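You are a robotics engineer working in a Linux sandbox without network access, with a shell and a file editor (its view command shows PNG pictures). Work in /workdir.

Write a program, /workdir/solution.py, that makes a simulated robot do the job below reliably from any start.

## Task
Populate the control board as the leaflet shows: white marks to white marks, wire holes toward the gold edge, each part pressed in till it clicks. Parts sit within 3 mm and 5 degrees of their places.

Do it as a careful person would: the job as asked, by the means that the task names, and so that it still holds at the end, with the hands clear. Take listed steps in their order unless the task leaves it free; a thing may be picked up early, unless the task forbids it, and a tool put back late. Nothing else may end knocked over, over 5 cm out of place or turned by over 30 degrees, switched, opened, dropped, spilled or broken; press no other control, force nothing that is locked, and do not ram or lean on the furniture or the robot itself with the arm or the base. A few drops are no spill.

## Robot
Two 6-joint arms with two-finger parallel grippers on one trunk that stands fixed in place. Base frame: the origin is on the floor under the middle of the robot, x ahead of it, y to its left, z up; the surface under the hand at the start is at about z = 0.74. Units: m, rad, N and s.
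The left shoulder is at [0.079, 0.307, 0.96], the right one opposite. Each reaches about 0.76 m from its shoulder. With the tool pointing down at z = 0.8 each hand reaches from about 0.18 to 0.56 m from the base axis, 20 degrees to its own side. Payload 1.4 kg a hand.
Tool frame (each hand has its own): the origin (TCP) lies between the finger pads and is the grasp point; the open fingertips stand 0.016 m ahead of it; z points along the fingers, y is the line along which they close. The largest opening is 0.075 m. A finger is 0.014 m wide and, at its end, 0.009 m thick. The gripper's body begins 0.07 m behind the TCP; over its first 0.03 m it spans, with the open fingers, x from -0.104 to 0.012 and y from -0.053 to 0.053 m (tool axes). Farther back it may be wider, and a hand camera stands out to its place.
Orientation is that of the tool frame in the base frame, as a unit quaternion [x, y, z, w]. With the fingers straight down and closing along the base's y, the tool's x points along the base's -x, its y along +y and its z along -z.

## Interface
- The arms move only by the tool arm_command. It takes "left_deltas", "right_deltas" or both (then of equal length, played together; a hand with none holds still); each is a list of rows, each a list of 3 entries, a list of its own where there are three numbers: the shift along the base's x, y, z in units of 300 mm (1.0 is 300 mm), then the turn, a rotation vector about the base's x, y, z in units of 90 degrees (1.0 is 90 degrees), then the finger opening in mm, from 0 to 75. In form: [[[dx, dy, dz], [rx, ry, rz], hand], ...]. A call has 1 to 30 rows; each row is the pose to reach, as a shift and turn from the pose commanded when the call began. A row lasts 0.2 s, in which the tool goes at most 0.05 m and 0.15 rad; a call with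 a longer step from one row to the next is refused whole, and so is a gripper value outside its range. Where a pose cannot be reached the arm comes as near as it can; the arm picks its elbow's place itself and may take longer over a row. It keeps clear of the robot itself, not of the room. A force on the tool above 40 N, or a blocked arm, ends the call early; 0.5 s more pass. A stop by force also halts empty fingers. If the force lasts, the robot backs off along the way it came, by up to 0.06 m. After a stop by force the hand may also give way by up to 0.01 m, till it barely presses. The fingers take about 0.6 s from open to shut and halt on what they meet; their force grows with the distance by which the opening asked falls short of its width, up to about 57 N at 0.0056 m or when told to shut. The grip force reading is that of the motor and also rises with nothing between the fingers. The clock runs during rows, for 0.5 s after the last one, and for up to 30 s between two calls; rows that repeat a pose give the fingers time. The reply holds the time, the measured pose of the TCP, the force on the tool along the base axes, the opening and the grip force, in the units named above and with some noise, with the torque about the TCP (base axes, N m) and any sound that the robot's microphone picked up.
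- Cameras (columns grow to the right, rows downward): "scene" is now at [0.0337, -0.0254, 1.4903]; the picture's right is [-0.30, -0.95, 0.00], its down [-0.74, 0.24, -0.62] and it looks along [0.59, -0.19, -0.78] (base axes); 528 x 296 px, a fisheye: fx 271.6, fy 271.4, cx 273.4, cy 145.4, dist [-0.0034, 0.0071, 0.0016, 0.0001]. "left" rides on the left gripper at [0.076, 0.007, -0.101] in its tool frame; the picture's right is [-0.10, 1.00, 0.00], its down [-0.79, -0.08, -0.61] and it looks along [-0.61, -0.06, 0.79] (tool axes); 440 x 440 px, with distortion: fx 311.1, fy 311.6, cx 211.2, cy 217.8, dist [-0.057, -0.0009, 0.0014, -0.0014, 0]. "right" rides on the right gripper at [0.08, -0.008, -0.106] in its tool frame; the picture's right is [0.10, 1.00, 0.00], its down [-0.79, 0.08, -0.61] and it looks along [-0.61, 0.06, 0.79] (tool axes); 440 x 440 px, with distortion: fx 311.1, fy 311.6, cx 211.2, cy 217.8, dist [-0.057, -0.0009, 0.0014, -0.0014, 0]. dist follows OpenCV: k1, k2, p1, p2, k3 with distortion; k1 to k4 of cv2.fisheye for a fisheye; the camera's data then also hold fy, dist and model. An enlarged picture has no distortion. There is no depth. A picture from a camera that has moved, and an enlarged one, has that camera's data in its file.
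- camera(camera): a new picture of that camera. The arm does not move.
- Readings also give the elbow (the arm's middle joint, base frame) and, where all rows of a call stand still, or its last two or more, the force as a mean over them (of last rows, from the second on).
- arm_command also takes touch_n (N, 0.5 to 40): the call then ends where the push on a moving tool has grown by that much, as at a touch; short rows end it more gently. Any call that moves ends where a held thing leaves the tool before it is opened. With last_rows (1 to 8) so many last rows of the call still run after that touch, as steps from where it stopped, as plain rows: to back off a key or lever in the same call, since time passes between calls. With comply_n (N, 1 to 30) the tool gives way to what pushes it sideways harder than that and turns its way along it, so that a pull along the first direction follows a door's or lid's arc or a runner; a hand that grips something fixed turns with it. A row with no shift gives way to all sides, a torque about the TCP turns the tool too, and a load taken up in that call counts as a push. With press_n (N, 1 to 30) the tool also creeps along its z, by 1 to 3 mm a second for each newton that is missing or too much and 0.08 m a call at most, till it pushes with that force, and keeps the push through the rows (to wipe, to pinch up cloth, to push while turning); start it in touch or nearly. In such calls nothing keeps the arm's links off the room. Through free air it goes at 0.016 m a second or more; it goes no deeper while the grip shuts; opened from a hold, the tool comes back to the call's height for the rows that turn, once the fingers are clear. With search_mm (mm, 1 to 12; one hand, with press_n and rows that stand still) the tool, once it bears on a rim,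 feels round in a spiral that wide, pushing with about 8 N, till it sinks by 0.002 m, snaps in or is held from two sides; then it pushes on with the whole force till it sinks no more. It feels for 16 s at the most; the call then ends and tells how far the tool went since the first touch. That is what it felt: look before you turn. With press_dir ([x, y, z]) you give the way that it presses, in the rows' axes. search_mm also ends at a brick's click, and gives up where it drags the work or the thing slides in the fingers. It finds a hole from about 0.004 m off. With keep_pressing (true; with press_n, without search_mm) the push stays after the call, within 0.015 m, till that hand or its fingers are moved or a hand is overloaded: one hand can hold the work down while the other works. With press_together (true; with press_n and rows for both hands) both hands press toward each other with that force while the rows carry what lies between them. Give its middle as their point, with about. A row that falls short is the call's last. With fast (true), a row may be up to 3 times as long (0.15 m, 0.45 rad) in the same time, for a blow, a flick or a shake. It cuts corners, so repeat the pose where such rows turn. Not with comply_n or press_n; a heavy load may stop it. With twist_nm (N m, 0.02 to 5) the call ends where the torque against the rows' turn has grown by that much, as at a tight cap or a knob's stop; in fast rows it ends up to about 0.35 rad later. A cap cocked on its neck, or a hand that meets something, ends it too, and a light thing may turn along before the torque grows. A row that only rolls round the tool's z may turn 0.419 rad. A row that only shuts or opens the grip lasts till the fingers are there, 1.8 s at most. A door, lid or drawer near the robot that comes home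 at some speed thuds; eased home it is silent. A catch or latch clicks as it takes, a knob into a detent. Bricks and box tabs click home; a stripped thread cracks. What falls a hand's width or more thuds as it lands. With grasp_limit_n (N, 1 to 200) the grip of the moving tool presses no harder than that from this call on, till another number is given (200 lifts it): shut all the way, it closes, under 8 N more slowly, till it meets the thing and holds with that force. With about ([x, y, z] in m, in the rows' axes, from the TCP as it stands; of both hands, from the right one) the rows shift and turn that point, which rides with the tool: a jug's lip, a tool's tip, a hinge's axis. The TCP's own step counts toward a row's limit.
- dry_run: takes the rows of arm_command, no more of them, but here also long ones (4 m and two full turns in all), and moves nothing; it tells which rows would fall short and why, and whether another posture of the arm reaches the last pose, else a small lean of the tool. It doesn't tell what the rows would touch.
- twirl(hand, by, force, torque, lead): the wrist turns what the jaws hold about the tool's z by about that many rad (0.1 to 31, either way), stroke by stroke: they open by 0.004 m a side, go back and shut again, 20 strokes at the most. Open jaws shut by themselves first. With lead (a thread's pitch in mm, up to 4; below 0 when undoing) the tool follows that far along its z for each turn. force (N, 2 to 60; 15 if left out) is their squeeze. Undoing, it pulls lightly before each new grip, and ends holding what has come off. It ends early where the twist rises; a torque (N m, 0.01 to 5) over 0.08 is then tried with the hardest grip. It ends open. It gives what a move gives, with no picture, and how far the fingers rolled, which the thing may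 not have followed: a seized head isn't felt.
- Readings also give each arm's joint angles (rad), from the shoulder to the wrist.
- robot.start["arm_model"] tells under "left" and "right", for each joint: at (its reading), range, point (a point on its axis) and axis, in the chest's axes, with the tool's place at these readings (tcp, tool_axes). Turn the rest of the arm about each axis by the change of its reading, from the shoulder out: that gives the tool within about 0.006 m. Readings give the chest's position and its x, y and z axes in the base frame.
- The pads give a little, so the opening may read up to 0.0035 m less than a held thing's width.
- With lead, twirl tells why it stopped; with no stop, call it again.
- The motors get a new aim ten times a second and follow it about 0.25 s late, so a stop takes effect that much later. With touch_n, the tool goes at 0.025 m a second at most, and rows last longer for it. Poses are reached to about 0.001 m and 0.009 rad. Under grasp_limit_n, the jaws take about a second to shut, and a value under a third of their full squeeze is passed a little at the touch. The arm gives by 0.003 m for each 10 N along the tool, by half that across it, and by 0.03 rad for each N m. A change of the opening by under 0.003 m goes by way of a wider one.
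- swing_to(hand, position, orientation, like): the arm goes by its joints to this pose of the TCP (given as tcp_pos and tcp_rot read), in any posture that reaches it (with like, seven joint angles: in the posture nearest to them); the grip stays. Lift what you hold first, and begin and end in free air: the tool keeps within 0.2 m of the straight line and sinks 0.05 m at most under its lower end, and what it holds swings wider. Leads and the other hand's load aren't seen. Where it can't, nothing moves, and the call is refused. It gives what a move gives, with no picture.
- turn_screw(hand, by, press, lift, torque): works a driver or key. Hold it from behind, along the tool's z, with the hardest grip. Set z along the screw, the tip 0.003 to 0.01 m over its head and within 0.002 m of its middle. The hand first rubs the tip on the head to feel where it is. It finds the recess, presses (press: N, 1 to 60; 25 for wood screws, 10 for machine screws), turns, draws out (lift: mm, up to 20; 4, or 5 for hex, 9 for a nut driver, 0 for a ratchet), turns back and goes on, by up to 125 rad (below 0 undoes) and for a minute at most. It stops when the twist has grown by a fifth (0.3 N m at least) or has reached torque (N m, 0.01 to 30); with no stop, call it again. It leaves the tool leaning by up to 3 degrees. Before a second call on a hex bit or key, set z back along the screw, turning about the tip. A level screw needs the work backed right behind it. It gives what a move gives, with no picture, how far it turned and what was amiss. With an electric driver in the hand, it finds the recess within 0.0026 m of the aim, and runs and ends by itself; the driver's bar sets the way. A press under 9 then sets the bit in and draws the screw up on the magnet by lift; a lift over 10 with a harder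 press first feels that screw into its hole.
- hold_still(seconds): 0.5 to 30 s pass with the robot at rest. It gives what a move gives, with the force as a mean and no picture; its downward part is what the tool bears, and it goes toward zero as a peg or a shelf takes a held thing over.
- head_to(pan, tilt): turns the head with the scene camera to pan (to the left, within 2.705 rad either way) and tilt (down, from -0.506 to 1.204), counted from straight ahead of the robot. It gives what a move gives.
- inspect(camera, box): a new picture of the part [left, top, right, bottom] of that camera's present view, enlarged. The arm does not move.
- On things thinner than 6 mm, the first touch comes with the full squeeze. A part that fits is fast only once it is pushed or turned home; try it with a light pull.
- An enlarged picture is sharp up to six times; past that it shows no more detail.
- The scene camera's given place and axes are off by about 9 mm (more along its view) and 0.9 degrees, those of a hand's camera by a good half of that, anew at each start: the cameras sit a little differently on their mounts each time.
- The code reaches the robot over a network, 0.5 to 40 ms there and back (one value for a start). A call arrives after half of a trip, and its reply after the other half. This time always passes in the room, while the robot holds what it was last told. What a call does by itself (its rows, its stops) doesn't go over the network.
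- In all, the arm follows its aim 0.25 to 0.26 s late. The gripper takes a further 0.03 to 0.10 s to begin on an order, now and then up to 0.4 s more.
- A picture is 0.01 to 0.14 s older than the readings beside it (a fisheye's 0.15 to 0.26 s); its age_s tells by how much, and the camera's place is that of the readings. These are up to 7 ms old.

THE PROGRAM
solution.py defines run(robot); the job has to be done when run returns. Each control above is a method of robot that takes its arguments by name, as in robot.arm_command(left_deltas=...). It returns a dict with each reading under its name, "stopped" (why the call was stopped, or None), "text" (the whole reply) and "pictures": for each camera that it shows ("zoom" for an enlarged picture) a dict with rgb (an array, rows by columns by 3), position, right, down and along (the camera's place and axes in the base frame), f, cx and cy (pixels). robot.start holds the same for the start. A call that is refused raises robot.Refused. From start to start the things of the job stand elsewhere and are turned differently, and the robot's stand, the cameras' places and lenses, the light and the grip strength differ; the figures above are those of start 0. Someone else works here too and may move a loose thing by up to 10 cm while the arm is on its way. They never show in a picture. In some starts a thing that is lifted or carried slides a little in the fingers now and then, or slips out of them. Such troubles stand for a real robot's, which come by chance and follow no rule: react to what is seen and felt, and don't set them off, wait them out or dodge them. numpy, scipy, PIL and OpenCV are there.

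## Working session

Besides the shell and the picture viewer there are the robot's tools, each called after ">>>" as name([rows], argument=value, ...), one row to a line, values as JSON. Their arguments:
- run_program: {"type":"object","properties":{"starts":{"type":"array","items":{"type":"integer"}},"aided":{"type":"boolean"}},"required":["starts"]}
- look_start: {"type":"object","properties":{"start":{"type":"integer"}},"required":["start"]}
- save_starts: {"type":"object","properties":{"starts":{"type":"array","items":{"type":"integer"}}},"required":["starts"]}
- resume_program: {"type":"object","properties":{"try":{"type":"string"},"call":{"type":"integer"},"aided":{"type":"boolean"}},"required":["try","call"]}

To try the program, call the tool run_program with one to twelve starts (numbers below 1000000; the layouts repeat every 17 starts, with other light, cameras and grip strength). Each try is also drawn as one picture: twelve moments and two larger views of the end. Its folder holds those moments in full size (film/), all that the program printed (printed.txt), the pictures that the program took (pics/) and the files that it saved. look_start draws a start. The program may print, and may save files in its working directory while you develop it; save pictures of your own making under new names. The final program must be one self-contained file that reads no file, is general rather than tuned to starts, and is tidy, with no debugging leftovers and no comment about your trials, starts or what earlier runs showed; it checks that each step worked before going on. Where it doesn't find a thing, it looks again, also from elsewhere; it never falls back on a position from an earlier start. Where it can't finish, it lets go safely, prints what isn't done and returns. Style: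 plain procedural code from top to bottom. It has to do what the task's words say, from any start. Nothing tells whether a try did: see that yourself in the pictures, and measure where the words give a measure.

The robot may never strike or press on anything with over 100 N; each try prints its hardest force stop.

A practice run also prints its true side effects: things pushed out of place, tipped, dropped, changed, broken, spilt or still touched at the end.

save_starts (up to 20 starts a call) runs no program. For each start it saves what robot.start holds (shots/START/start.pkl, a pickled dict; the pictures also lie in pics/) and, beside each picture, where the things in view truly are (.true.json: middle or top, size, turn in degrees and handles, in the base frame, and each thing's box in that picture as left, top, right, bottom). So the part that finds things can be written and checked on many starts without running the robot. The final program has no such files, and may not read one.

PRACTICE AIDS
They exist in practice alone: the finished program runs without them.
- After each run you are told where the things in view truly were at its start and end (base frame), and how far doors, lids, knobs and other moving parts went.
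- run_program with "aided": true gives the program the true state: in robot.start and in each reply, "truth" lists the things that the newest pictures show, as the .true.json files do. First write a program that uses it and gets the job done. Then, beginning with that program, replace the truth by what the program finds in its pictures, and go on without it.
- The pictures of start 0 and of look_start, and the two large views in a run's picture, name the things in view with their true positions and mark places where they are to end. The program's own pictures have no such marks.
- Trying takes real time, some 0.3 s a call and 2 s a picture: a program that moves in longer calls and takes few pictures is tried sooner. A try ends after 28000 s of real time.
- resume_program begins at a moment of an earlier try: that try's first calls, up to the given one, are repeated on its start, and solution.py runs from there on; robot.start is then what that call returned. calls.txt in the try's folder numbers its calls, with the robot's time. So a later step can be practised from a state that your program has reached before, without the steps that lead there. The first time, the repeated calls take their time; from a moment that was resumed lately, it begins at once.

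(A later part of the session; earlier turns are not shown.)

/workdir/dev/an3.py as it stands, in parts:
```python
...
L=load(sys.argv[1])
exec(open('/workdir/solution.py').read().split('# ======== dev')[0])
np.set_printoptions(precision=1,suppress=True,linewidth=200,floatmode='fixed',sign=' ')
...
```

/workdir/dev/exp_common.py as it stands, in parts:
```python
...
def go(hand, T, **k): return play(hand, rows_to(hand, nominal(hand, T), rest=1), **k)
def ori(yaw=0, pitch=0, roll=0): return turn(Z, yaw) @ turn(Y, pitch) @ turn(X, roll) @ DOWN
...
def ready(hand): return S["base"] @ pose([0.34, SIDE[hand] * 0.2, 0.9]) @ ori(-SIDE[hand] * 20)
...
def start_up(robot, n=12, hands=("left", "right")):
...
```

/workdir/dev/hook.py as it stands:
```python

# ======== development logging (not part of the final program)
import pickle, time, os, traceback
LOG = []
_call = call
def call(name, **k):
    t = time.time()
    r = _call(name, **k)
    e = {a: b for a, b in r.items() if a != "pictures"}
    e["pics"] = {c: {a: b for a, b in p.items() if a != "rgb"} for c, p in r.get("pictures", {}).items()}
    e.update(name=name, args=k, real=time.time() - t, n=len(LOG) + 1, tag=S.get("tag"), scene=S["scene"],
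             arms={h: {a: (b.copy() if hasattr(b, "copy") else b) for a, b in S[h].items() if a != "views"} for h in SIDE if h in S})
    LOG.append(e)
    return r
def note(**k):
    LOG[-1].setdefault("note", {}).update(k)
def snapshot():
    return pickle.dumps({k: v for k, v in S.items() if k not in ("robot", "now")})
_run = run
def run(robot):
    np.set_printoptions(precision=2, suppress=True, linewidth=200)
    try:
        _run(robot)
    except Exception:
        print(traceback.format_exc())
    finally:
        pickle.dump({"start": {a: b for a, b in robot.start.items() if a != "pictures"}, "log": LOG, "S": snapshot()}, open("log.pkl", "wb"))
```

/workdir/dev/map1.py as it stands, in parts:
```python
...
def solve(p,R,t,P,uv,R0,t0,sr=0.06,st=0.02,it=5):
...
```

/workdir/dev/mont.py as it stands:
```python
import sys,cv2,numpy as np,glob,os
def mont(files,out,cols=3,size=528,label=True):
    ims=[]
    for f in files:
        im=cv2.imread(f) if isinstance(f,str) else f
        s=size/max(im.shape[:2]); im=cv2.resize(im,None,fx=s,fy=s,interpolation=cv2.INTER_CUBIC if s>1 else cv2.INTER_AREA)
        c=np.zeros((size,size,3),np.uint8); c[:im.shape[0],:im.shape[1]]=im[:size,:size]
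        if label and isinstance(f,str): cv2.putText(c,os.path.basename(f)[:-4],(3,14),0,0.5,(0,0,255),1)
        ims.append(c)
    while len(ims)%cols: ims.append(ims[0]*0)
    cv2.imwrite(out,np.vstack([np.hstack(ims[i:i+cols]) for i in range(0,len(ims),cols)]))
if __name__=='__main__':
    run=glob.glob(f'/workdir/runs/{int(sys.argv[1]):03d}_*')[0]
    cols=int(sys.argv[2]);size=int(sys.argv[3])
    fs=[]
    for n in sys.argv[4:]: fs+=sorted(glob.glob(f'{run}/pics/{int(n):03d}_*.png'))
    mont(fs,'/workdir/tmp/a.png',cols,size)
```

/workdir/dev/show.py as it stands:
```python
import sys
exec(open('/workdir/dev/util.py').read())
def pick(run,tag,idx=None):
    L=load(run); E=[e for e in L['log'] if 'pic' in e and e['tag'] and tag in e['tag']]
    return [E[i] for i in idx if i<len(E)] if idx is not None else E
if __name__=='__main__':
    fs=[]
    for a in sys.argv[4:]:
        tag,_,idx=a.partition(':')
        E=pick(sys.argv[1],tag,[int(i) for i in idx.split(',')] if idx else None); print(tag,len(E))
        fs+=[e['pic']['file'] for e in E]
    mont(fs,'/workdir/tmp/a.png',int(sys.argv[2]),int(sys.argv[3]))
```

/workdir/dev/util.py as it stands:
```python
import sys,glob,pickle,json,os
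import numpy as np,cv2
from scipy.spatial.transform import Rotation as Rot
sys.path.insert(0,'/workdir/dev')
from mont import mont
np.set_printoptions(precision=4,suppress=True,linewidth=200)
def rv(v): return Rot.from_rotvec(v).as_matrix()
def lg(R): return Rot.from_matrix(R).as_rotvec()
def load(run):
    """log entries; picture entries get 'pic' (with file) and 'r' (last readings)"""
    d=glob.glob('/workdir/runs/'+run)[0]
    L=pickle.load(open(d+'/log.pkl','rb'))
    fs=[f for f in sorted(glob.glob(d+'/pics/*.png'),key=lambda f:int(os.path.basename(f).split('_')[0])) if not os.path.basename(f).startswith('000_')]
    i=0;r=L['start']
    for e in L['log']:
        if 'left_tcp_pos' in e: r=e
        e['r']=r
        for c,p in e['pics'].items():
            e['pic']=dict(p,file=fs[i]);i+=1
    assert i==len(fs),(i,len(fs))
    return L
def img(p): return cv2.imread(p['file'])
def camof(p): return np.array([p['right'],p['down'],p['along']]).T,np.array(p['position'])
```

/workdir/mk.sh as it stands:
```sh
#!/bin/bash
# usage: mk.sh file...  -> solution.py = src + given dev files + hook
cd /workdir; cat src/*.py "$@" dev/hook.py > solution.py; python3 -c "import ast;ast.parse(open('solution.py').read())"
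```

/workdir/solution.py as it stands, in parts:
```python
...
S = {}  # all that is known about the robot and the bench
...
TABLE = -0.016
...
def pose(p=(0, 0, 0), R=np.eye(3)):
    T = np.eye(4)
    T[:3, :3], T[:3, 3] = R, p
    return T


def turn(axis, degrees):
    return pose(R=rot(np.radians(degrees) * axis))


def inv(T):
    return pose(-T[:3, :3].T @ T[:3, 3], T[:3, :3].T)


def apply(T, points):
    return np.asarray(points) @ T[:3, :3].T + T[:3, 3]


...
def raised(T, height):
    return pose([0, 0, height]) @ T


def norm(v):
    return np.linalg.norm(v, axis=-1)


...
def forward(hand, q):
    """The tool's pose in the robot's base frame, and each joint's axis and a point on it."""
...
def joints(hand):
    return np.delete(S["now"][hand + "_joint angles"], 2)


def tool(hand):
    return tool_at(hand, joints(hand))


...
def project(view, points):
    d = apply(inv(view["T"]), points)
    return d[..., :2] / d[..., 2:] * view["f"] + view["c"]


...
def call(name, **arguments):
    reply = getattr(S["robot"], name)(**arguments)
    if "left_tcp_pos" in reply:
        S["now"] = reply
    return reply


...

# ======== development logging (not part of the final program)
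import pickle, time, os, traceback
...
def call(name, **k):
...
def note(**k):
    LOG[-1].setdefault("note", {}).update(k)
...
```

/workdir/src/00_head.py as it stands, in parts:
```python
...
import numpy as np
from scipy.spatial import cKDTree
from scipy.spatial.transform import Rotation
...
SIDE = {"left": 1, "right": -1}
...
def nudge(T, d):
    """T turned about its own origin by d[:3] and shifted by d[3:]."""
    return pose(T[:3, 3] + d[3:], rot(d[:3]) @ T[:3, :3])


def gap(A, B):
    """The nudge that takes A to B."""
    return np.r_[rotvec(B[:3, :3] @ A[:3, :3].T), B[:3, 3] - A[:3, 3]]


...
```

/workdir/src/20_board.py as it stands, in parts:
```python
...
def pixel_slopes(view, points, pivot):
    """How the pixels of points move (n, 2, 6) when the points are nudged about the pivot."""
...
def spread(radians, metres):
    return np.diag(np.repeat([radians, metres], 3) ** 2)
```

View /workdir/tmp/a.png

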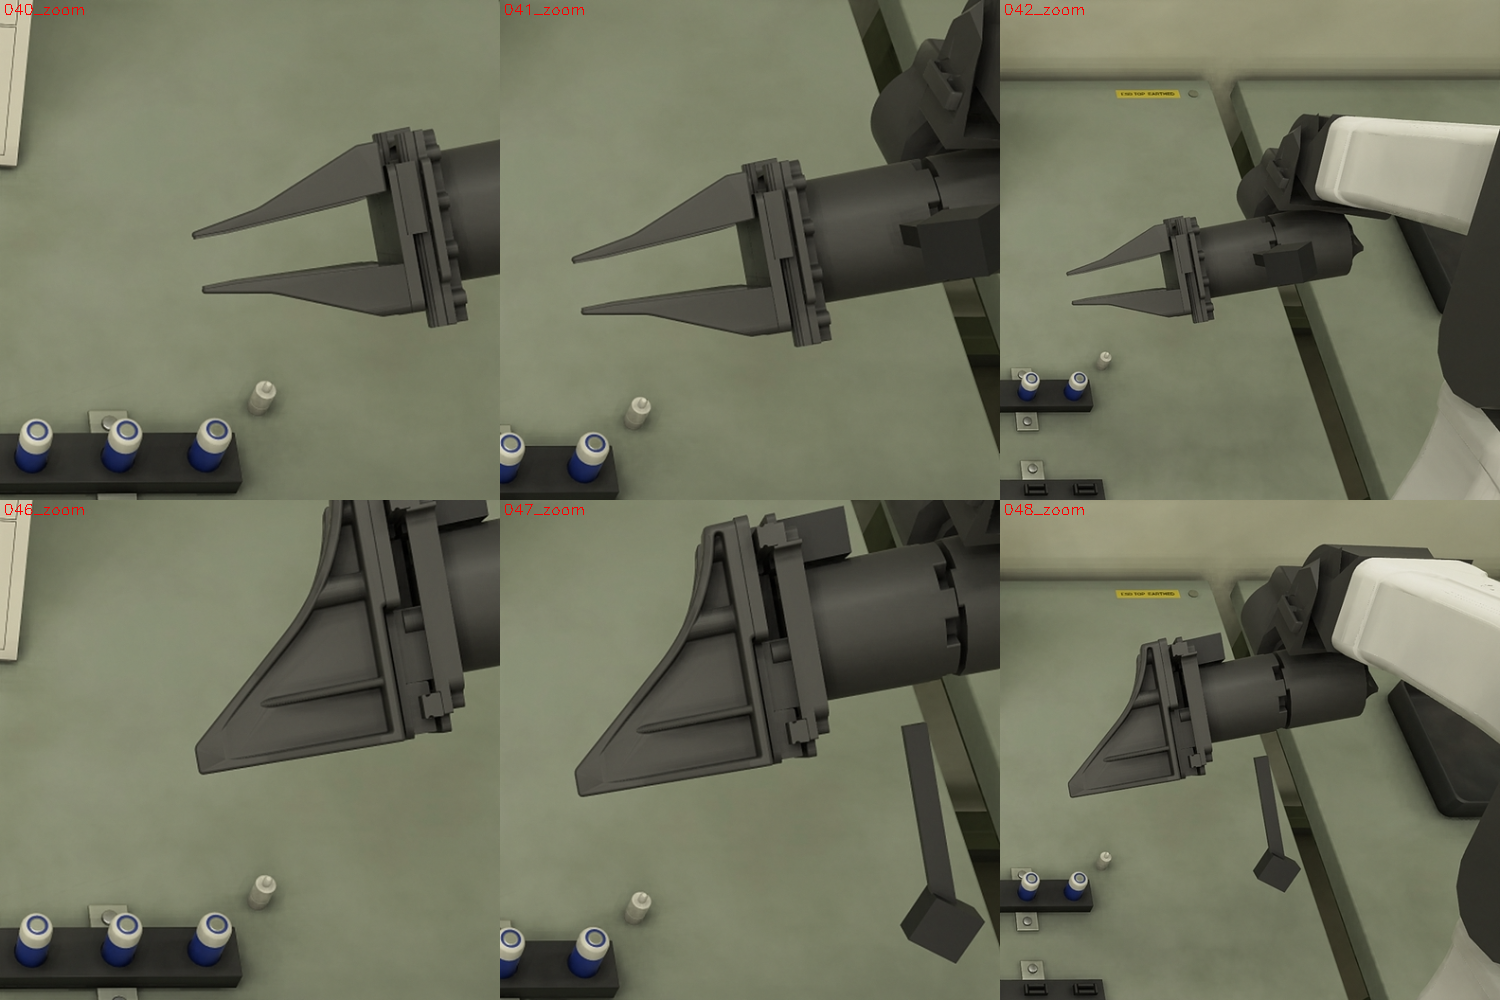

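```bash
cd /workdir; cat > dev/exp5.py <<'E'
def resync(h): S[h]["aim"] = forward(h, joints(h))[0]
def touch(h, T, low):
    go(h, raised(T, low + 0.03)); go(h, raised(T, low + 0.012))
    A = S[h]["aim"]
    r = call("arm_command", **{h + "_deltas": [[[0, 0, -0.002 * i / 0.3], [0, 0, 0], S[h]["opening"]] for i in range(1, 28)]}, touch_n=5)
    resync(h)
    B = tool(h); note(T=B)
    r = call("arm_command", **{h + "_deltas": [[[0, 0, 0], [0, 0, 0], S[h]["opening"]]] * 8}, press_n=5, press_dir=[0, 0, -1])
    resync(h); C = tool(h)
    print(S["tag"], "%.1f %.1f" % ((B[2, 3] - TABLE) * 1e3, (C[2, 3] - TABLE) * 1e3), "up in tool", B[2, :3], np.array(r[h + "_ft_force"]), np.array(r[h + "_ft_torque"]), "lever", np.cross(r[h + "_ft_force"], r[h + "_ft_torque"]) / norm(r[h + "_ft_force"]) ** 2 * 1e3)
    go(h, raised(T, low + 0.04))
def run(robot):
    start_up(robot, n=10, hands=("right",))
    h = "right"
    go(h, ready(h))
    P = apply(S["base"], [0.42, -0.43, 0.74])
    go(h, pose(P + [0, 0, 0.1]) @ ori(0))
    for o, yaw in ((20, 90), (0, 60)):
        S[h]["opening"] = o
        for t in (0, 12, 18, 22, 26, 30, 34, 38, 42, 46):
            S["tag"] = "body %d %d" % (o, t)
            touch(h, pose(P + [0, -0.03, 0]) @ turn(Z, yaw) @ ori(0, t), 0.016 + max(0, t - 30) * 0.0015)
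    go(h, pose(P + [0, 0, 0.1]) @ ori(0))
    for t in (54, 57, 60, 65, 70):
        S["tag"] = "cam %d" % t
        touch(h, pose(P + [0.05, 0, 0]) @ ori(0, -t), 0.016 + max(0, t - 52) * 0.0024)
    print(S["now"]["text"])
E
./mk.sh dev/exp_common.py dev/exp5.py; cat > dev/fing1.py <<'E'
exec(open('/workdir/dev/util.py').read())
from show import pick
exec(open('/workdir/solution.py').read().split('# ======== dev')[0])
E=pick('011_start6','side')
ims=[]
for i,ax in ((4,1),(5,1),(1,0)):
    e=E[i];p=e['pic'];n=e['note']
    cam=inv(n['tool'])@e['scene']
    # inspect views keep camera axes?
    v={'rgb':img(p),'f':p['f'],'c':np.array([p['cx'],p['cy']]),'T':cam}
    st=0.00025 if i!=5 else 0.0005
    u,w=np.meshgrid(np.arange(-360,240)*st,np.arange(-480,120)*st)
    if ax==1: P=np.stack([u,0*u+np.sign(cam[1,3])*0.012,w],-1)
    else: P=np.stack([0*u+0.005,u+60*st,w],-1);u=u+60*st
    px=project(v,P).astype(np.float32)
    im=cv2.remap(v['rgb'],px[...,0],px[...,1],cv2.INTER_CUBIC); im=np.uint8(np.clip(im*1.7,0,255))
    g=0.01 if i!=5 else 0.02
    for a in np.arange(-0.3,0.3,g):
        c=int(round((a-u[0,0])/st));r=int(round((a-w[0,0])/st));col=(0,0,255) if abs(a)<1e-6 else (255,200,0)
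        if 0<=c<600: im[::3,c]=col;cv2.putText(im,'%d'%round(a*1e3),(c+1,595),0,0.35,(0,0,255))
        if 0<=r<600: im[r,::3]=col;cv2.putText(im,'%d'%round(a*1e3),(2,r-2),0,0.35,(0,0,255))
    ims.append(im);print(cam[:3,3])
cv2.imwrite('/workdir/tmp/a.png',np.hstack(ims))
E
python3 dev/fing1.py
```

```text
[ 0.001  0.606 -0.004]
[ 0.001  0.606 -0.004]
[ 0.6081 -0.0024  0.0047]
```

>>> run_program(starts=[23])

```text
start 23: the program ran to its end; ended at 264 s after 156 calls; force stops 0; side effects: none; picture: runs/012_start23/film.png
truly, at the start (base frame, m): long chip middle [0.429, 0.459, 0.745], turned -145.0 degrees; short chip middle [0.261, 0.429, 0.745], turned -34.0 degrees; round blue capacitor middle [0.38, -0.11, 0.767], turned -144.0 degrees; round blue capacitor middle [0.38, -0.16, 0.767], turned -144.0 degrees; round blue capacitor middle [0.38, -0.21, 0.767], turned -144.0 degrees; black plug-in relay middle [0.244, 0.322, 0.755], turned -75.0 degrees; orange plug-in relay middle [0.537, 0.508, 0.755], turned 77.0 degrees; orange plug-in relay middle [0.639, 0.35, 0.755], turned -122.0 degrees; black plug-in relay middle [0.545, 0.228, 0.755], turned 7.0 degrees; red plug-in fuse middle [0.223, -0.067, 0.743], turned -164.0 degrees; yellow plug-in fuse middle [0.205, 0.006, 0.743], turned 100.0 degrees; purple plug-in fuse middle [0.247, -0.202, 0.743], turned -61.0 degrees; green terminal plug middle [0.536, -0.001, 0.751], turned -86.0 degrees; grey terminal plug middle [0.218, -0.245, 0.751], turned -81.0 degrees; white spacer middle [0.392, -0.065, 0.754], turned -77.0 degrees; white spacer middle [0.421, -0.25, 0.754], turned 81.0 degrees
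truly, at the end (base frame, m): long chip middle [0.429, 0.459, 0.745], turned -145.0 degrees; short chip middle [0.261, 0.429, 0.745], turned -34.0 degrees; round blue capacitor middle [0.38, -0.11, 0.767], turned -144.0 degrees; round blue capacitor middle [0.38, -0.16, 0.767], turned -144.0 degrees; round blue capacitor middle [0.38, -0.21, 0.767], turned -144.0 degrees; black plug-in relay middle [0.244, 0.322, 0.755], turned -75.0 degrees; orange plug-in relay middle [0.537, 0.508, 0.755], turned 77.0 degrees; orange plug-in relay middle [0.639, 0.35, 0.755], turned -122.0 degrees; black plug-in relay middle [0.545, 0.228, 0.755], turned 7.0 degrees; red plug-in fuse middle [0.223, -0.067, 0.743], turned -164.0 degrees; yellow plug-in fuse middle [0.205, 0.006, 0.743], turned 100.0 degrees; green terminal plug middle [0.536, -0.001, 0.751], turned -86.0 degrees; grey terminal plug middle [0.218, -0.245, 0.751], turned -81.0 degrees; white spacer middle [0.392, -0.065, 0.754], turned -77.0 degrees; display module middle [0.478, 0.359, 0.745], turned -102.0 degrees
 tool [ 0.01 -0.01 -1.  ] [-1.1  1.9  5. ] [0.01 0.06 0.07] lever [-5.6   4.26 -2.85]
body 0 12 16.7 16.1 up in tool [ 0.2   0.   -0.98] [-2.2  0.8  6. ] [ 0.04 -0.01  0.02] lever [ 1.83  6.85 -0.24]
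body 0 18 18.1 16.4 up in tool [ 0.32  0.   -0.95] [-2.9  1.5  5.6] [0.07 0.   0.01] lever [ 0.36 10.02 -2.5 ]
body 0 22 18.0 16.7 up in tool [ 0.38  0.01 -0.93] [-3.   1.7  5.2] [ 0.05 -0.02  0.02] lever [ 3.54  8.22 -0.64]
body 0 26 18.1 17.0 up in tool [ 0.44  0.   -0.9 ] [-3.7  1.   4. ] [0.06 0.01 0.04] lever [ 0.   12.64 -3.16]
body 0 30 19.6 19.0 up in tool [ 0.5   0.01 -0.87] [-1.6  0.8  5.9] [ 0.12 -0.03  0.01] lever [ 4.87 19.05 -1.26]
body 0 34 20.9 20.8 up in tool [ 0.54 -0.   -0.84] [-2.8  0.5  4.9] [ 0.19 -0.09  0.  ] lever [13.74 29.    4.89]
body 0 38 36.3 22.8 up in tool [ 0.6   0.01 -0.8 ] [-5.3  1.   4.5] [ 0.11 -0.07  0.02] lever [ 6.79 12.18  5.29]
body 0 42 27.7 26.7 up in tool [ 0.67  0.01 -0.74] [-4.9  0.9  6.7] [ 0.46 -0.34  0.1 ] lever [33.97 51.24 17.96]
body 0 46 34.1 33.5 up in tool [ 0.72  0.   -0.7 ] [-3.7  0.8  6. ] [ 0.46 -0.29  0.07] lever [35.68 59.98 14.01]
cam 54 14.5 14.2 up in tool [-0.82 -0.   -0.58] [-4.8  0.7  5. ] [-0.04  0.   -0.02] lever [-0.29 -6.1   0.58]
cam 57 15.0 14.3 up in tool [-0.82  0.   -0.57] [-2.5  0.5  8.6] [-0.06  1.42  0.02] lever [-151.65   -5.79  -43.75]
cam 60 25.5 27.4 up in tool [-0.86  0.01 -0.51] [-3.5  1.2  9. ] [-0.04  1.23 -0.04] lever [-117.41   -5.28  -44.96]
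cam 65 40.4 40.3 up in tool [-0.9   0.   -0.43] [-3.5  1.9  9.5] [-0.02  1.75 -0.06] lever [-157.75   -3.77  -57.36]
cam 70 53.7 53.9 up in tool [-0.94 -0.   -0.34] [-3.9  1.6  9.1] [-0.03  1.5  -0.09] lever [-137.14   -6.2   -57.69]
time: 264.1
left_tcp_pos: [0.1194, 0.561, 0.9996]
left_tcp_rot: [-0.604, 0.797, 0.002, 0.0]
left_ft_force: [0.1, 0.4, 0.5]
left_ft_torque: [0.01, -0.02, 0.02]
left_finger_gap: 0.075
left_finger_force: 0.1
left_joint angles: [-1.337, 0.152, 0.0, 1.585, 1.403, 1.574, -0.042]
left_elbow: [0.0742, 0.3589, 1.2222]
right_tcp_pos: [0.4805, -0.4377, 0.8303]
right_tcp_rot: [0.011, 0.82, 0.027, 0.572]
right_ft_force: [0.9, -1.1, -1.7]
right_ft_torque: [-0.06, -0.05, 0.0]
right_finger_gap: 0.0
right_finger_force: 41.3
right_joint angles: [-0.48, 0.511, 0.0, 2.47, -1.011, 1.094, -0.131]
right_elbow: [0.1931, -0.3676, 1.1889]
right joints allow a turn about the tool's z of: [2.094, -1.92]
chest position: [-0.0013, 0.0, 0.9599]
chest axes: [[1.0, 0.0, 0.0], [0.0, 1.0, 0.0], [0.0, 0.0, 1.0]]
head pan, tilt: [0.0, 1.0]
```

View /workdir/tmp/a.png

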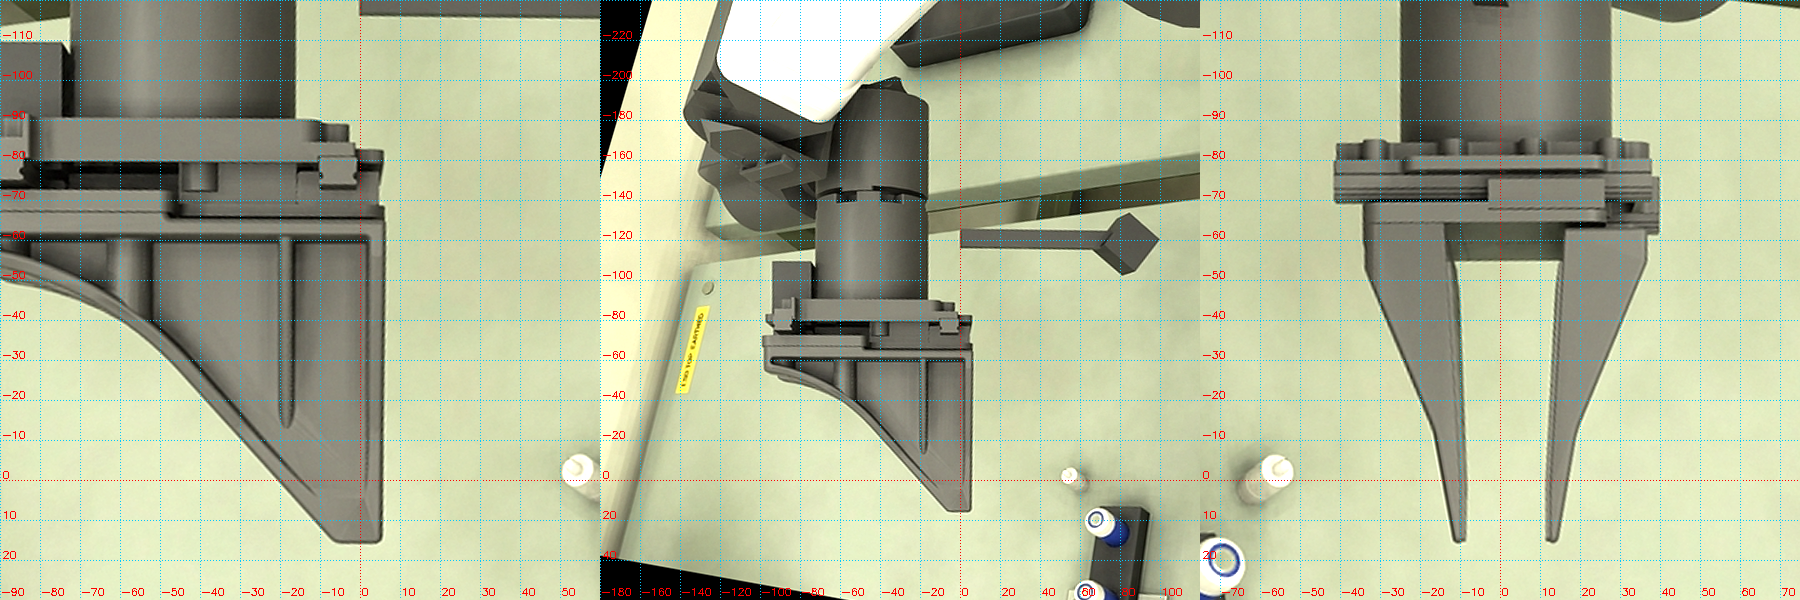

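```bash
cd /workdir; python3 - <<'E'
import pickle,numpy as np
exec(open('/workdir/src/00_head.py').read())
np.set_printoptions(precision=4,suppress=True,linewidth=200)
for s in (0,1,2,7):
    st=pickle.load(open(f'shots/{s}/start.pkl','rb'))
    for h in SIDE:
        p=st['pictures'][h]; C=pose(p['position'],np.array([p['right'],p['down'],p['along']]).T)
        T=pose(st[h+'_tcp_pos'],Rotation.from_quat(st[h+'_tcp_rot']).as_matrix())
        M=inv(T)@C; print(s,h,M[:3,3],M[:3,2],p['f'],p['cx'],p['cy'])
E
head -22 runs/012_start23/printed.txt | grep -v '^!!' | cut -c1-100
sed -i 's/^from scipy.spatial import cKDTree/from scipy.spatial import ConvexHull, cKDTree/' src/00_head.py
cat > src/22_solids.py <<'E'


# ---------------------------------------------------------------- shapes made of convex solids (sizes in mm)

def block(x, y, z, paint, soft=0, bevel=(0, 0, 0, 0), depth=0):
    """A box between the limits x, y, z with edges rounded by soft; its top is drawn in by bevel (-x, +x, -y, +y)."""
    x, y, z = (np.add(sorted(limits), [soft, -soft]) for limits in (x, y, z))
    points = [(a, b, c) for a in x for b in y for c in (z[0], z[1] - depth)]
    points += [(a, b, z[1]) for a in x + [bevel[0], -bevel[1]] for b in y + [bevel[2], -bevel[3]]]
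    return np.array(points), paint, soft


def drum(x, y, rings, paint, soft=0):
    """An upright solid of revolution from (radius, height) pairs."""
    angles = np.arange(24) * np.pi / 12
    return np.array([(x + r * np.cos(a), y + r * np.sin(a), z) for r, z in rings for a in angles]), paint, soft


def both(half):
    return -half, half


def shape(*solids):
    """Sample the solids' edges (point, direction, the two faces' normals) and faces (point, normal)."""
    planes, edges, softs, faces, paints = [], [], [], [], []
    chance = np.random.default_rng(0)
    for points, paint, soft in solids:
        hull = ConvexHull(points)
        sides, side = np.unique(np.round(hull.equations, 5) + 0.0, axis=0, return_inverse=True)
        planes.append((sides - [0, 0, 0, soft]) * [1, 1, 1, 0.001])
        for i, corners in enumerate(points[hull.simplices]):
            for k, j in enumerate(hull.neighbors[i]):
                a, b = np.delete(corners, k, 0)
                count = round(norm(b - a) / 1.3 + 0.3 * (len(sides) > 20)) if side[i] < side[j] else 0
                edges += [(a + (b - a) * (n + 0.5) / count, (b - a) / norm(b - a), *sides[side[[i, j]], :3])
                          for n in range(count)]
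                softs += [soft] * count
            area = norm(np.cross(corners[1] - corners[0], corners[2] - corners[0])) / 2
            normal = sides[side[i], :3]
            for weights in chance.dirichlet([1, 1, 1], int(area / 4 + chance.random())):
                faces.append((weights @ corners + soft * normal, normal))
                paints.append(paint)
    whole = {"planes": np.vstack(planes), "first": np.cumsum([0] + [len(p) for p in planes[:-1]]),
             "hulls": [(points + soft * np.sign(points - points.mean(0))) / 1000 for points, _, soft in solids],
             "edges": np.array(edges) * [[0.001], [1], [1], [1]], "soft": np.array(softs) / 1000}
    faces = np.array(faces) * [[0.001], [1]]
    depth = np.maximum.reduceat((faces[:, 0] + 5e-5 * faces[:, 1]) @ whole["planes"][:, :3].T + whole["planes"][:, 3],
                                whole["first"], 1)
    bare = depth.min(1) > 0
    return dict(whole, faces=faces[bare], paints=np.array(paints)[bare], corners=np.vstack(whole["hulls"]))


def hides(body, T, eye, points, margin):
    """Which points the body at T, swollen by margin, hides from the eye."""
    planes = body["planes"] @ inv(T) - [0, 0, 0, margin]
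    near, far = planes[:, :3] @ eye + planes[:, 3], points @ planes[:, :3].T + planes[:, 3]
    t = near / (near - far + 1e-12)
    enter = np.maximum.reduceat(np.where(near > 0, np.where(far < 0, t, 2), 0), body["first"], 1)
    leave = np.minimum.reduceat(np.where((near <= 0) & (far > 0), t, 1), body["first"], 1)
    return (enter < leave).any(1)


def in_sight(view, body, T, points):
    eye, pixels = view["T"][:3, 3], project(view, points)
    clear = (pixels.min(1) > 4) & (pixels.max(1) < len(view["rgb"]) - 5) & ((points - eye) @ view["T"][:3, 2] > 0)
    for other, place, margin in [(body, T, -0.00015)] + view.get("screens", []):
        if clear.any():
            clear[clear] = ~hides(other, place, eye, points[clear], margin)
    return clear


def outline(view, body, T):
    """The visible points on the creases and the silhouette of the body at T, with the edges' normals in the picture."""
    point, along, a, b = body["edges"].transpose(1, 0, 2)
    ray = apply(inv(T), view["T"][:3, 3]) - point
    lean_a, lean_b = (a * ray).sum(1, keepdims=True), (b * ray).sum(1, keepdims=True)
    rim = lean_a * lean_b < 0
    crease = (np.minimum(lean_a, lean_b) > 0.1 * norm(ray)[:, None]) & ((a * b).sum(1, keepdims=True) < 0.92)
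    keep = (rim | crease)[:, 0]
    bulge = np.where(rim, a * abs(lean_b) + b * abs(lean_a), a + b)[keep]
    points = apply(T, point[keep] + bulge / norm(bulge)[:, None] * body["soft"][keep, None])
    clear = in_sight(view, body, T, points)
    points = points[clear]
    way = project(view, points + 1e-4 * along[keep][clear] @ T[:3, :3].T) - project(view, points)
    return points, way[:, ::-1] * [1, -1] / (norm(way)[:, None] + 1e-12), np.flatnonzero(keep)[clear]


# ---------------------------------------------------------------- fitting shapes to pictures

def softened(view, step):
    """The picture's tones, blurred for samples that lie step pixels apart."""
    tones = view.setdefault("tones", {})
    if step not in tones:
        tones[step] = cv2.GaussianBlur(16 * np.sqrt(np.float32(view["rgb"]) + 6), (0, 0), 0.7 * step)
    return tones[step]


def edges_near(view, pixels, normals, step):
    """The offsets (pixels) and the strengths (0 to 1) of the edges that cross each normal."""
    offsets = np.arange(-9, 10) * step
    places = (pixels[:, None, None] + offsets[:, None, None] * normals[:, None, None]
              + step * np.array([-3, -1.5, 0, 1.5, 3])[:, None] * (normals[:, ::-1] * [1, -1])[:, None, None])
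    places = np.float32(places).reshape(len(pixels), -1, 2)
    profile = cv2.remap(softened(view, step), places, None, cv2.INTER_LINEAR, borderMode=cv2.BORDER_REPLICATE)
    profile = profile.reshape(len(pixels), len(offsets), -1, 3).mean(2)
    slope = norm(profile[:, 2:] - profile[:, :-2])
    before, here, after = slope[:, :-2], slope[:, 1:-1], slope[:, 2:]
    peak = (here > before) & (here >= after)
    fine = np.where(peak, (before - after) / (2 * (before + after - 2 * here) - 1e-9), 0)
    return offsets[2:-2] + step * fine, peak * here ** 2 / (here ** 2 + 5.0 ** 2)


def fit_shape(view, body, T, doubt, steps=(4, 2, 1, 1), prior=None):
    """Move the body from T till its edges lie on those of the picture; doubt is the covariance about the prior.

    Gives its pose, the covariance, and the share of its visible edges that the picture bears out.
    """
    prior, weight = T if prior is None else prior, np.linalg.inv(doubt)
    for step in steps:
        points, normals, _ = outline(view, body, T)
        if len(points) < 12:
            return T, doubt, 0
        offsets, strengths = edges_near(view, project(view, points), normals, step)
        J = (normals[:, :, None] * pixel_slopes(view, points, T[:3, 3])).sum(1)
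        d, start, share = np.zeros(6), gap(prior, T), min(1, 40 / len(points))
        for width in step * np.array([3, 2.5, 2, 1.5, 1.2, 1, 0.8, 0.8]):
            miss = offsets - (J @ d)[:, None]
            like = strengths * np.exp(-0.5 * (miss / width) ** 2)
            trust = share * like * like.max(1, keepdims=True) / (like.sum(1, keepdims=True) + 0.05) / (0.8 * step) ** 2
            H = J.T @ (J * trust.sum(1, keepdims=True)) + weight
            d = d + np.linalg.solve(H, J.T @ (trust * miss).sum(1) - weight @ (start + d))
        T = nudge(T, d)
    return T, np.linalg.inv(H), (strengths * np.exp(-0.5 * (miss / (1.5 * step)) ** 2)).max(1).mean()
E
cat > dev/vis.py <<'E'
exec(open('/workdir/dev/util.py').read())
for f in sorted(glob.glob('/workdir/src/*.py')): exec(compile(open(f).read(),f,'exec'))
from show import pick
def viewof(e,T=None):
    p=e['pic']; return {'rgb':np.ascontiguousarray(img(p)[...,::-1]),'f':p['f'],'c':np.array([p['cx'],p['cy']]),'T':e['note']['T'] if T is None else T}
def draw(v,items,k=2,gain=1.0):
    im=cv2.resize(np.uint8(np.clip(255*(v['rgb'][...,::-1]/255.)**(1/gain),0,255)),None,fx=k,fy=k,interpolation=cv2.INTER_CUBIC)
    for i,(b,T) in enumerate(items):
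        P,n,_=outline(v,b,T)
        for p in project(v,P): cv2.circle(im,tuple(np.int32(((p+0.5)*k-0.5)*16)),16*k//2,[(0,0,255),(255,0,255),(255,255,0)][i%3],-1,cv2.LINE_AA,4)
    return im
def fit_dims(build,p,obs,free,steps=(4,2,2,1,1),doubt=None,verbose=True,sig=1.0):
    """obs: list of [view,T]; build(p)->list of solids. poses are refitted per view under doubt"""
    p=dict(p); p0=dict(p); prior=[o[1] for o in obs]
    for step in steps:
        sol=build(p); b=shape(*sol); V=np.vstack([s[0] for s in sol])
        # barycentric coordinates of the samples on vertex pairs
        E=b['edges'];pts=E[:,0]*1e3;dirs=E[:,1]; own=np.repeat(np.arange(len(sol)),[len(s[0]) for s in sol])
        ij=np.zeros((len(pts),2),int);tt=np.zeros(len(pts))
        cnt=[len(shape(s)['edges']) for s in sol]; eo=np.repeat(np.arange(len(sol)),cnt)
        for n in range(len(pts)):
            idx=np.flatnonzero(own==eo[n]);d=V[idx]-pts[n];s=d@dirs[n];on=norm(d-s[:,None]*dirs[n])<1e-3
            i=idx[on][s[on].argmin()];j=idx[on][s[on].argmax()];ij[n]=i,j;tt[n]=-s[on].min()/(s[on].max()-s[on].min())
        D=[]
        for k in free:
            dV=(np.vstack([s[0] for s in build(dict(p,**{k:p[k]+0.01}))])-V)/0.01*1e-3
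            D.append(dV[ij[:,0]]*(1-tt[:,None])+dV[ij[:,1]]*tt[:,None])
        D=np.stack(D,-1); M=[]
        for v,T in obs:
            P,N,idx=outline(v,b,T)
            if len(P)<10: M.append(None);continue
            off,st=edges_near(v,project(v,P),N,step); J=(N[:,:,None]*pixel_slopes(v,P,T[:3,3])).sum(1)
            M.append((off,st,J,np.einsum('na,nak->nk',J[:,3:]@T[:3,:3],D[idx])))
        nf=len(free);x=np.zeros(nf+6*len(obs));W=np.linalg.inv(doubt)
        for width in step*np.array([3,2.5,2,1.5,1.2,1,.8,.8]):
            H=np.zeros((len(x),)*2);g=np.zeros(len(x));H[:nf,:nf]=np.eye(nf)/sig**2;g[:nf]=-(np.array([p[k]-p0[k] for k in free])+x[:nf])/sig**2
            sc=[]
            for i,m in enumerate(M):
                sl=np.r_[:nf,nf+6*i:nf+6*i+6];H[np.ix_(sl[nf:],sl[nf:])]+=W;g[sl[nf:]]-=W@(gap(prior[i],obs[i][1])+x[sl[nf:]])
                if m is None: continue
                off,st,J,K=m;A=np.c_[K,J];miss=off-(A@x[sl])[:,None];like=st*np.exp(-.5*(miss/width)**2)
                tr=0.2*like*like.max(1,keepdims=True)/(like.sum(1,keepdims=True)+.05)/(0.8*step)**2
                H[np.ix_(sl,sl)]+=A.T@(A*tr.sum(1,keepdims=True));g[sl]+=A.T@(tr*miss).sum(1);sc.append((st*np.exp(-.5*(miss/1.5/step)**2)).max(1).mean())
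            x+=np.linalg.solve(H,g)
        for k,d in zip(free,x): p[k]+=d
        for i,o in enumerate(obs): o[1]=nudge(o[1],x[nf+6*i:nf+6*i+6])
    sd=np.sqrt(np.diag(np.linalg.inv(H)))
    if verbose: print(' '.join('%s=%.2f(%.2f)'%(k,p[k],s) for k,s in zip(free,sd)),'| n',len(obs),'score %.2f'%np.mean(sc))
    return p
E
cat > dev/dim1.py <<'E'
exec(open('/workdir/dev/vis.py').read())
def sock(p):
    w,l,s,xo,xi,H,bx,bz=[p[k] for k in 'w l s xo xi H bx bz'.split()]
    out=[block(both(w),(s,l),(0,H),'a',0,(0,0,bx,0),bz),block(both(w),(-l,-s),(0,H),'a',0,(0,0,0,bx),bz),
         block((xo,w),both(s),(0,H),'a',0,(bx,0,0,0),bz),block((-w,-xo),both(s),(0,H),'a',0,(0,bx,0,0),bz)]
    if p['mid']: out.append(block(both(xi),both(s),(0,H),'a',0,(bx,bx,0,0),bz))
    return [(a+[p['x'],p['y'],0],b,c) for a,b,c in out]
def holder(p):
    out=[block(both(p['rw']),both(p['s']),(0,p['rh']),'a')]
    for sy in (1,-1):
        out.append(block(both(p['ew']),(sy*p['s'],sy*p['l']),(0,p['eh']),'a',0,(0,0,p['eb']*(sy>0),p['eb']*(sy<0)),p['ez']))
        for sx in (1,-1): out.append(block((sx*p['xi'],sx*p['xo']),(sy*p['t0'],sy*p['t1']),(0,p['H']),'a',0,(p['bx']*(sx>0),p['bx']*(sx<0),0,0),p['bz']))
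    return [(a+[p['x'],p['y'],0],b,c) for a,b,c in out]
def pin(p): return [drum(p['x'],p['y'],[(p['r'],0),(p['r'],p['h']),(p['rt'],p['H'])],'a')]
K=dict(w=11.5,l=15.5,s=11,xo=7,xi=5,H=8,bx=1.2,bz=2,mid=1)
U=dict(w=11.5,l=29,s=26,xo=8.6,xi=6.4,H=5,bx=1.2,bz=2,mid=1)
J=dict(w=8.5,l=18.5,s=15.5,xo=5.5,xi=0,H=10,bx=1.2,bz=2,mid=0)
F=dict(w=5,l=11.5,s=8.3,xo=1,xi=0,H=9,bx=1.2,bz=2,mid=0)
C=dict(rw=4,rh=2,s=24,l=27,ew=7,eh=16,eb=1.5,ez=3,xi=10,xo=12,t0=12.5,t1=19.5,H=16,bx=1.3,bz=3)
SPEC={'K1':(sock,K,62,101),'K2':(sock,K,62,55),'K3':(sock,K,62,8),'K4':(sock,K,62,-39),'U1':(sock,U,0,68),'U2':(sock,dict(U,l=21,s=18),0,-22),'J6':(sock,J,66,-96),'J4':(sock,dict(J,l=13.5,s=10.5),26,-96),
 'F1':(sock,F,-12,-99),'F2':(sock,F,-39,-99),'F3':(sock,F,-66,-99),'C1':(holder,C,-52,88),'C2':(holder,C,-52,24),'C3':(holder,C,-52,-40),'P1':(pin,dict(r=2.5,h=4,rt=1,H=7),0,110),'P2':(pin,dict(r=2.5,h=4,rt=1,H=7),0,26)}
if __name__=='__main__':
  ims=[]
  for k in sys.argv[1:]:
    f,p,x,y=SPEC[k];p=dict(p,x=x,y=y)
    obs=[[viewof(e),np.eye(4)] for r in ('010_start0','010_start10') for e in pick(r,k)]
    print(k,end=' ')
    free=[a for a in p if a!='mid' and (a!='xi' or p.get('mid',1))]
    p=fit_dims(f,p,obs,free,doubt=spread(0.0005,0.0002),steps=(4,4,2,2,2,1,1),sig=1.0)
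    b=shape(*f(p))
    for i in (0,len(obs)-2): ims.append(draw(obs[i][0],[(b,obs[i][1])],gain=1.4))
  mont(ims,'/workdir/tmp/a.png',4,440)
E
time python3 dev/dim1.py K1 U1 J6 F2 C1 P1
```

```text
0 left [ 0.075   0.0065 -0.1007] [-0.6073 -0.0579  0.7924] 311.1 211.2 217.8
0 right [ 0.0795 -0.0066 -0.1059] [-0.6106  0.0613  0.7895] 311.1 211.2 217.8
1 left [ 0.0782  0.0062 -0.1063] [-0.6095 -0.0612  0.7905] 311.1 211.2 217.8
1 right [ 0.0802 -0.0081 -0.1073] [-0.6094  0.0572  0.7909] 311.1 211.2 217.8
2 left [ 0.0784  0.0079 -0.1054] [-0.6105 -0.0599  0.7898] 311.1 211.2 217.8
2 right [ 0.0799 -0.0069 -0.1067] [-0.6086  0.0631  0.791 ] 311.1 211.2 217.8
7 left [ 0.0815  0.0081 -0.1065] [-0.6067 -0.0583  0.7928] 311.1 211.2 217.8
7 right [ 0.0793 -0.0081 -0.1055] [-0.6083  0.0603  0.7914] 311.1 211.2 217.8
right [ 0.38  0.43  0.08 -1.34  1.93 -2.44  0.49 -0.06 -0.17] [ -2.55   1.62   0.29 -11.06  13.15   
body 20 0 16.6 15.4 up in tool [ 0.  0. -1.] [-0.6  1.4  5.7] [ 0.    0.11 -0.02] lever [-18.82  -0.
body 20 12 17.2 16.2 up in tool [ 0.2   0.   -0.98] [-2.4  1.2  6.2] [ 0.08  0.09 -0.02] lever [-12.
body 20 18 17.3 17.2 up in tool [ 0.3  -0.   -0.95] [-1.1  1.7  5.7] [ 0.06  0.08 -0.02] lever [-13.
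body 20 22 17.4 17.8 up in tool [ 0.38  0.01 -0.93] [-2.   1.6  5.7] [ 0.05  0.11 -0.04] lever [-17.
body 20 26 18.5 17.3 up in tool [ 0.42 -0.   -0.91] [-3.6  1.4  5.5] [0.06 0.06 0.  ] lever [-7.31  
body 20 30 19.8 19.8 up in tool [ 0.49 -0.01 -0.87] [-2.6  1.4  6.6] [ 0.17  0.1  -0.05] lever [-13.
body 20 34 21.1 20.7 up in tool [ 0.55  0.01 -0.83] [-2.6  0.7  5.8] [0.15 0.05 0.08] lever [-5.72 2
body 20 38 23.0 22.5 up in tool [ 0.6 -0.  -0.8] [-3.5  1.   5.6] [0.17 0.05 0.01] lever [-6.05 22.1
body 20 42 25.7 25.3 up in tool [ 0.65 -0.01 -0.76] [-2.2  1.2  5.5] [0.48 0.1  0.07] lever [-12.76 
body 20 46 33.5 33.1 up in tool [ 0.71 -0.   -0.7 ] [-3.2  0.5  5.8] [0.64 0.15 0.02] lever [-19.49 
body 0 0 15.6 14.7 up in tool [ 0.01 -0.01 -1.  ] [-1.1  1.9  5. ] [0.01 0.06 0.07] lever [-5.6   4.
body 0 12 16.7 16.1 up in tool [ 0.2   0.   -0.98] [-2.2  0.8  6. ] [ 0.04 -0.01  0.02] lever [ 1.83
body 0 18 18.1 16.4 up in tool [ 0.32  0.   -0.95] [-2.9  1.5  5.6] [0.07 0.   0.01] lever [ 0.36 10
body 0 22 18.0 16.7 up in tool [ 0.38  0.01 -0.93] [-3.   1.7  5.2] [ 0.05 -0.02  0.02] lever [ 3.54
body 0 26 18.1 17.0 up in tool [ 0.44  0.   -0.9 ] [-3.7  1.   4. ] [0.06 0.01 0.04] lever [ 0.   12
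body 0 30 19.6 19.0 up in tool [ 0.5   0.01 -0.87] [-1.6  0.8  5.9] [ 0.12 -0.03  0.01] lever [ 4.87
body 0 34 20.9 20.8 up in tool [ 0.54 -0.   -0.84] [-2.8  0.5  4.9] [ 0.19 -0.09  0.  ] lever [13.74
body 0 38 36.3 22.8 up in tool [ 0.6   0.01 -0.8 ] [-5.3  1.   4.5] [ 0.11 -0.07  0.02] lever [ 6.79
body 0 42 27.7 26.7 up in tool [ 0.67  0.01 -0.74] [-4.9  0.9  6.7] [ 0.46 -0.34  0.1 ] lever [33.97
body 0 46 34.1 33.5 up in tool [ 0.72  0.   -0.7 ] [-3.7  0.8  6. ] [ 0.46 -0.29  0.07] lever [35.68
cam 54 14.5 14.2 up in tool [-0.82 -0.   -0.58] [-4.8  0.7  5. ] [-0.04  0.   -0.02] lever [-0.29 -6
K1 w=9.35(0.04) l=14.44(0.02) s=11.90(0.02) xo=9.25(0.04) xi=6.06(0.04) H=8.51(0.08) bx=0.05(0.03) bz=0.10(0.43) x=60.52(0.13) y=100.44(0.11) | n 4 score 0.58
U1 w=11.53(0.01) l=28.43(0.02) s=26.41(0.02) xo=9.68(0.01) xi=7.24(0.02) H=6.48(0.71) bx=0.05(0.10) bz=0.52(0.71) x=0.13(0.08) y=68.08(0.07) | n 10 score 0.75
J6 w=7.25(0.03) l=18.07(0.03) s=15.94(0.03) xo=6.53(0.04) H=8.79(0.05) bx=0.74(0.04) bz=0.37(0.04) x=65.70(0.17) y=-96.27(0.12) | n 3 score 0.74
F2 w=5.00(0.02) l=11.47(0.02) s=7.95(0.03) xo=0.98(0.03) H=7.99(0.04) bx=1.26(0.03) bz=1.70(0.05) x=-39.09(0.13) y=-99.16(0.11) | n 4 score 0.85
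C1 rw=3.94(0.02) rh=1.95(0.04) s=23.54(0.02) l=27.05(0.02) ew=7.01(0.02) eh=15.97(0.06) eb=1.68(0.04) ez=2.77(0.09) xi=9.41(0.02) xo=11.96(0.02) t0=12.03(0.02) t1=19.02(0.02) H=15.05(0.05) bx=2.46(0.04) bz=2.26(0.07) x=-51.88(0.08) y=88.10(0.08) | n 8 score 0.82
P1 r=2.45(0.01) h=5.73(0.06) rt=1.44(0.02) H=7.83(0.05) x=0.22(0.07) y=110.10(0.06) | n 13 score 0.79
real	0m9.639s
user	0m9.544s
sys	0m0.241s
```

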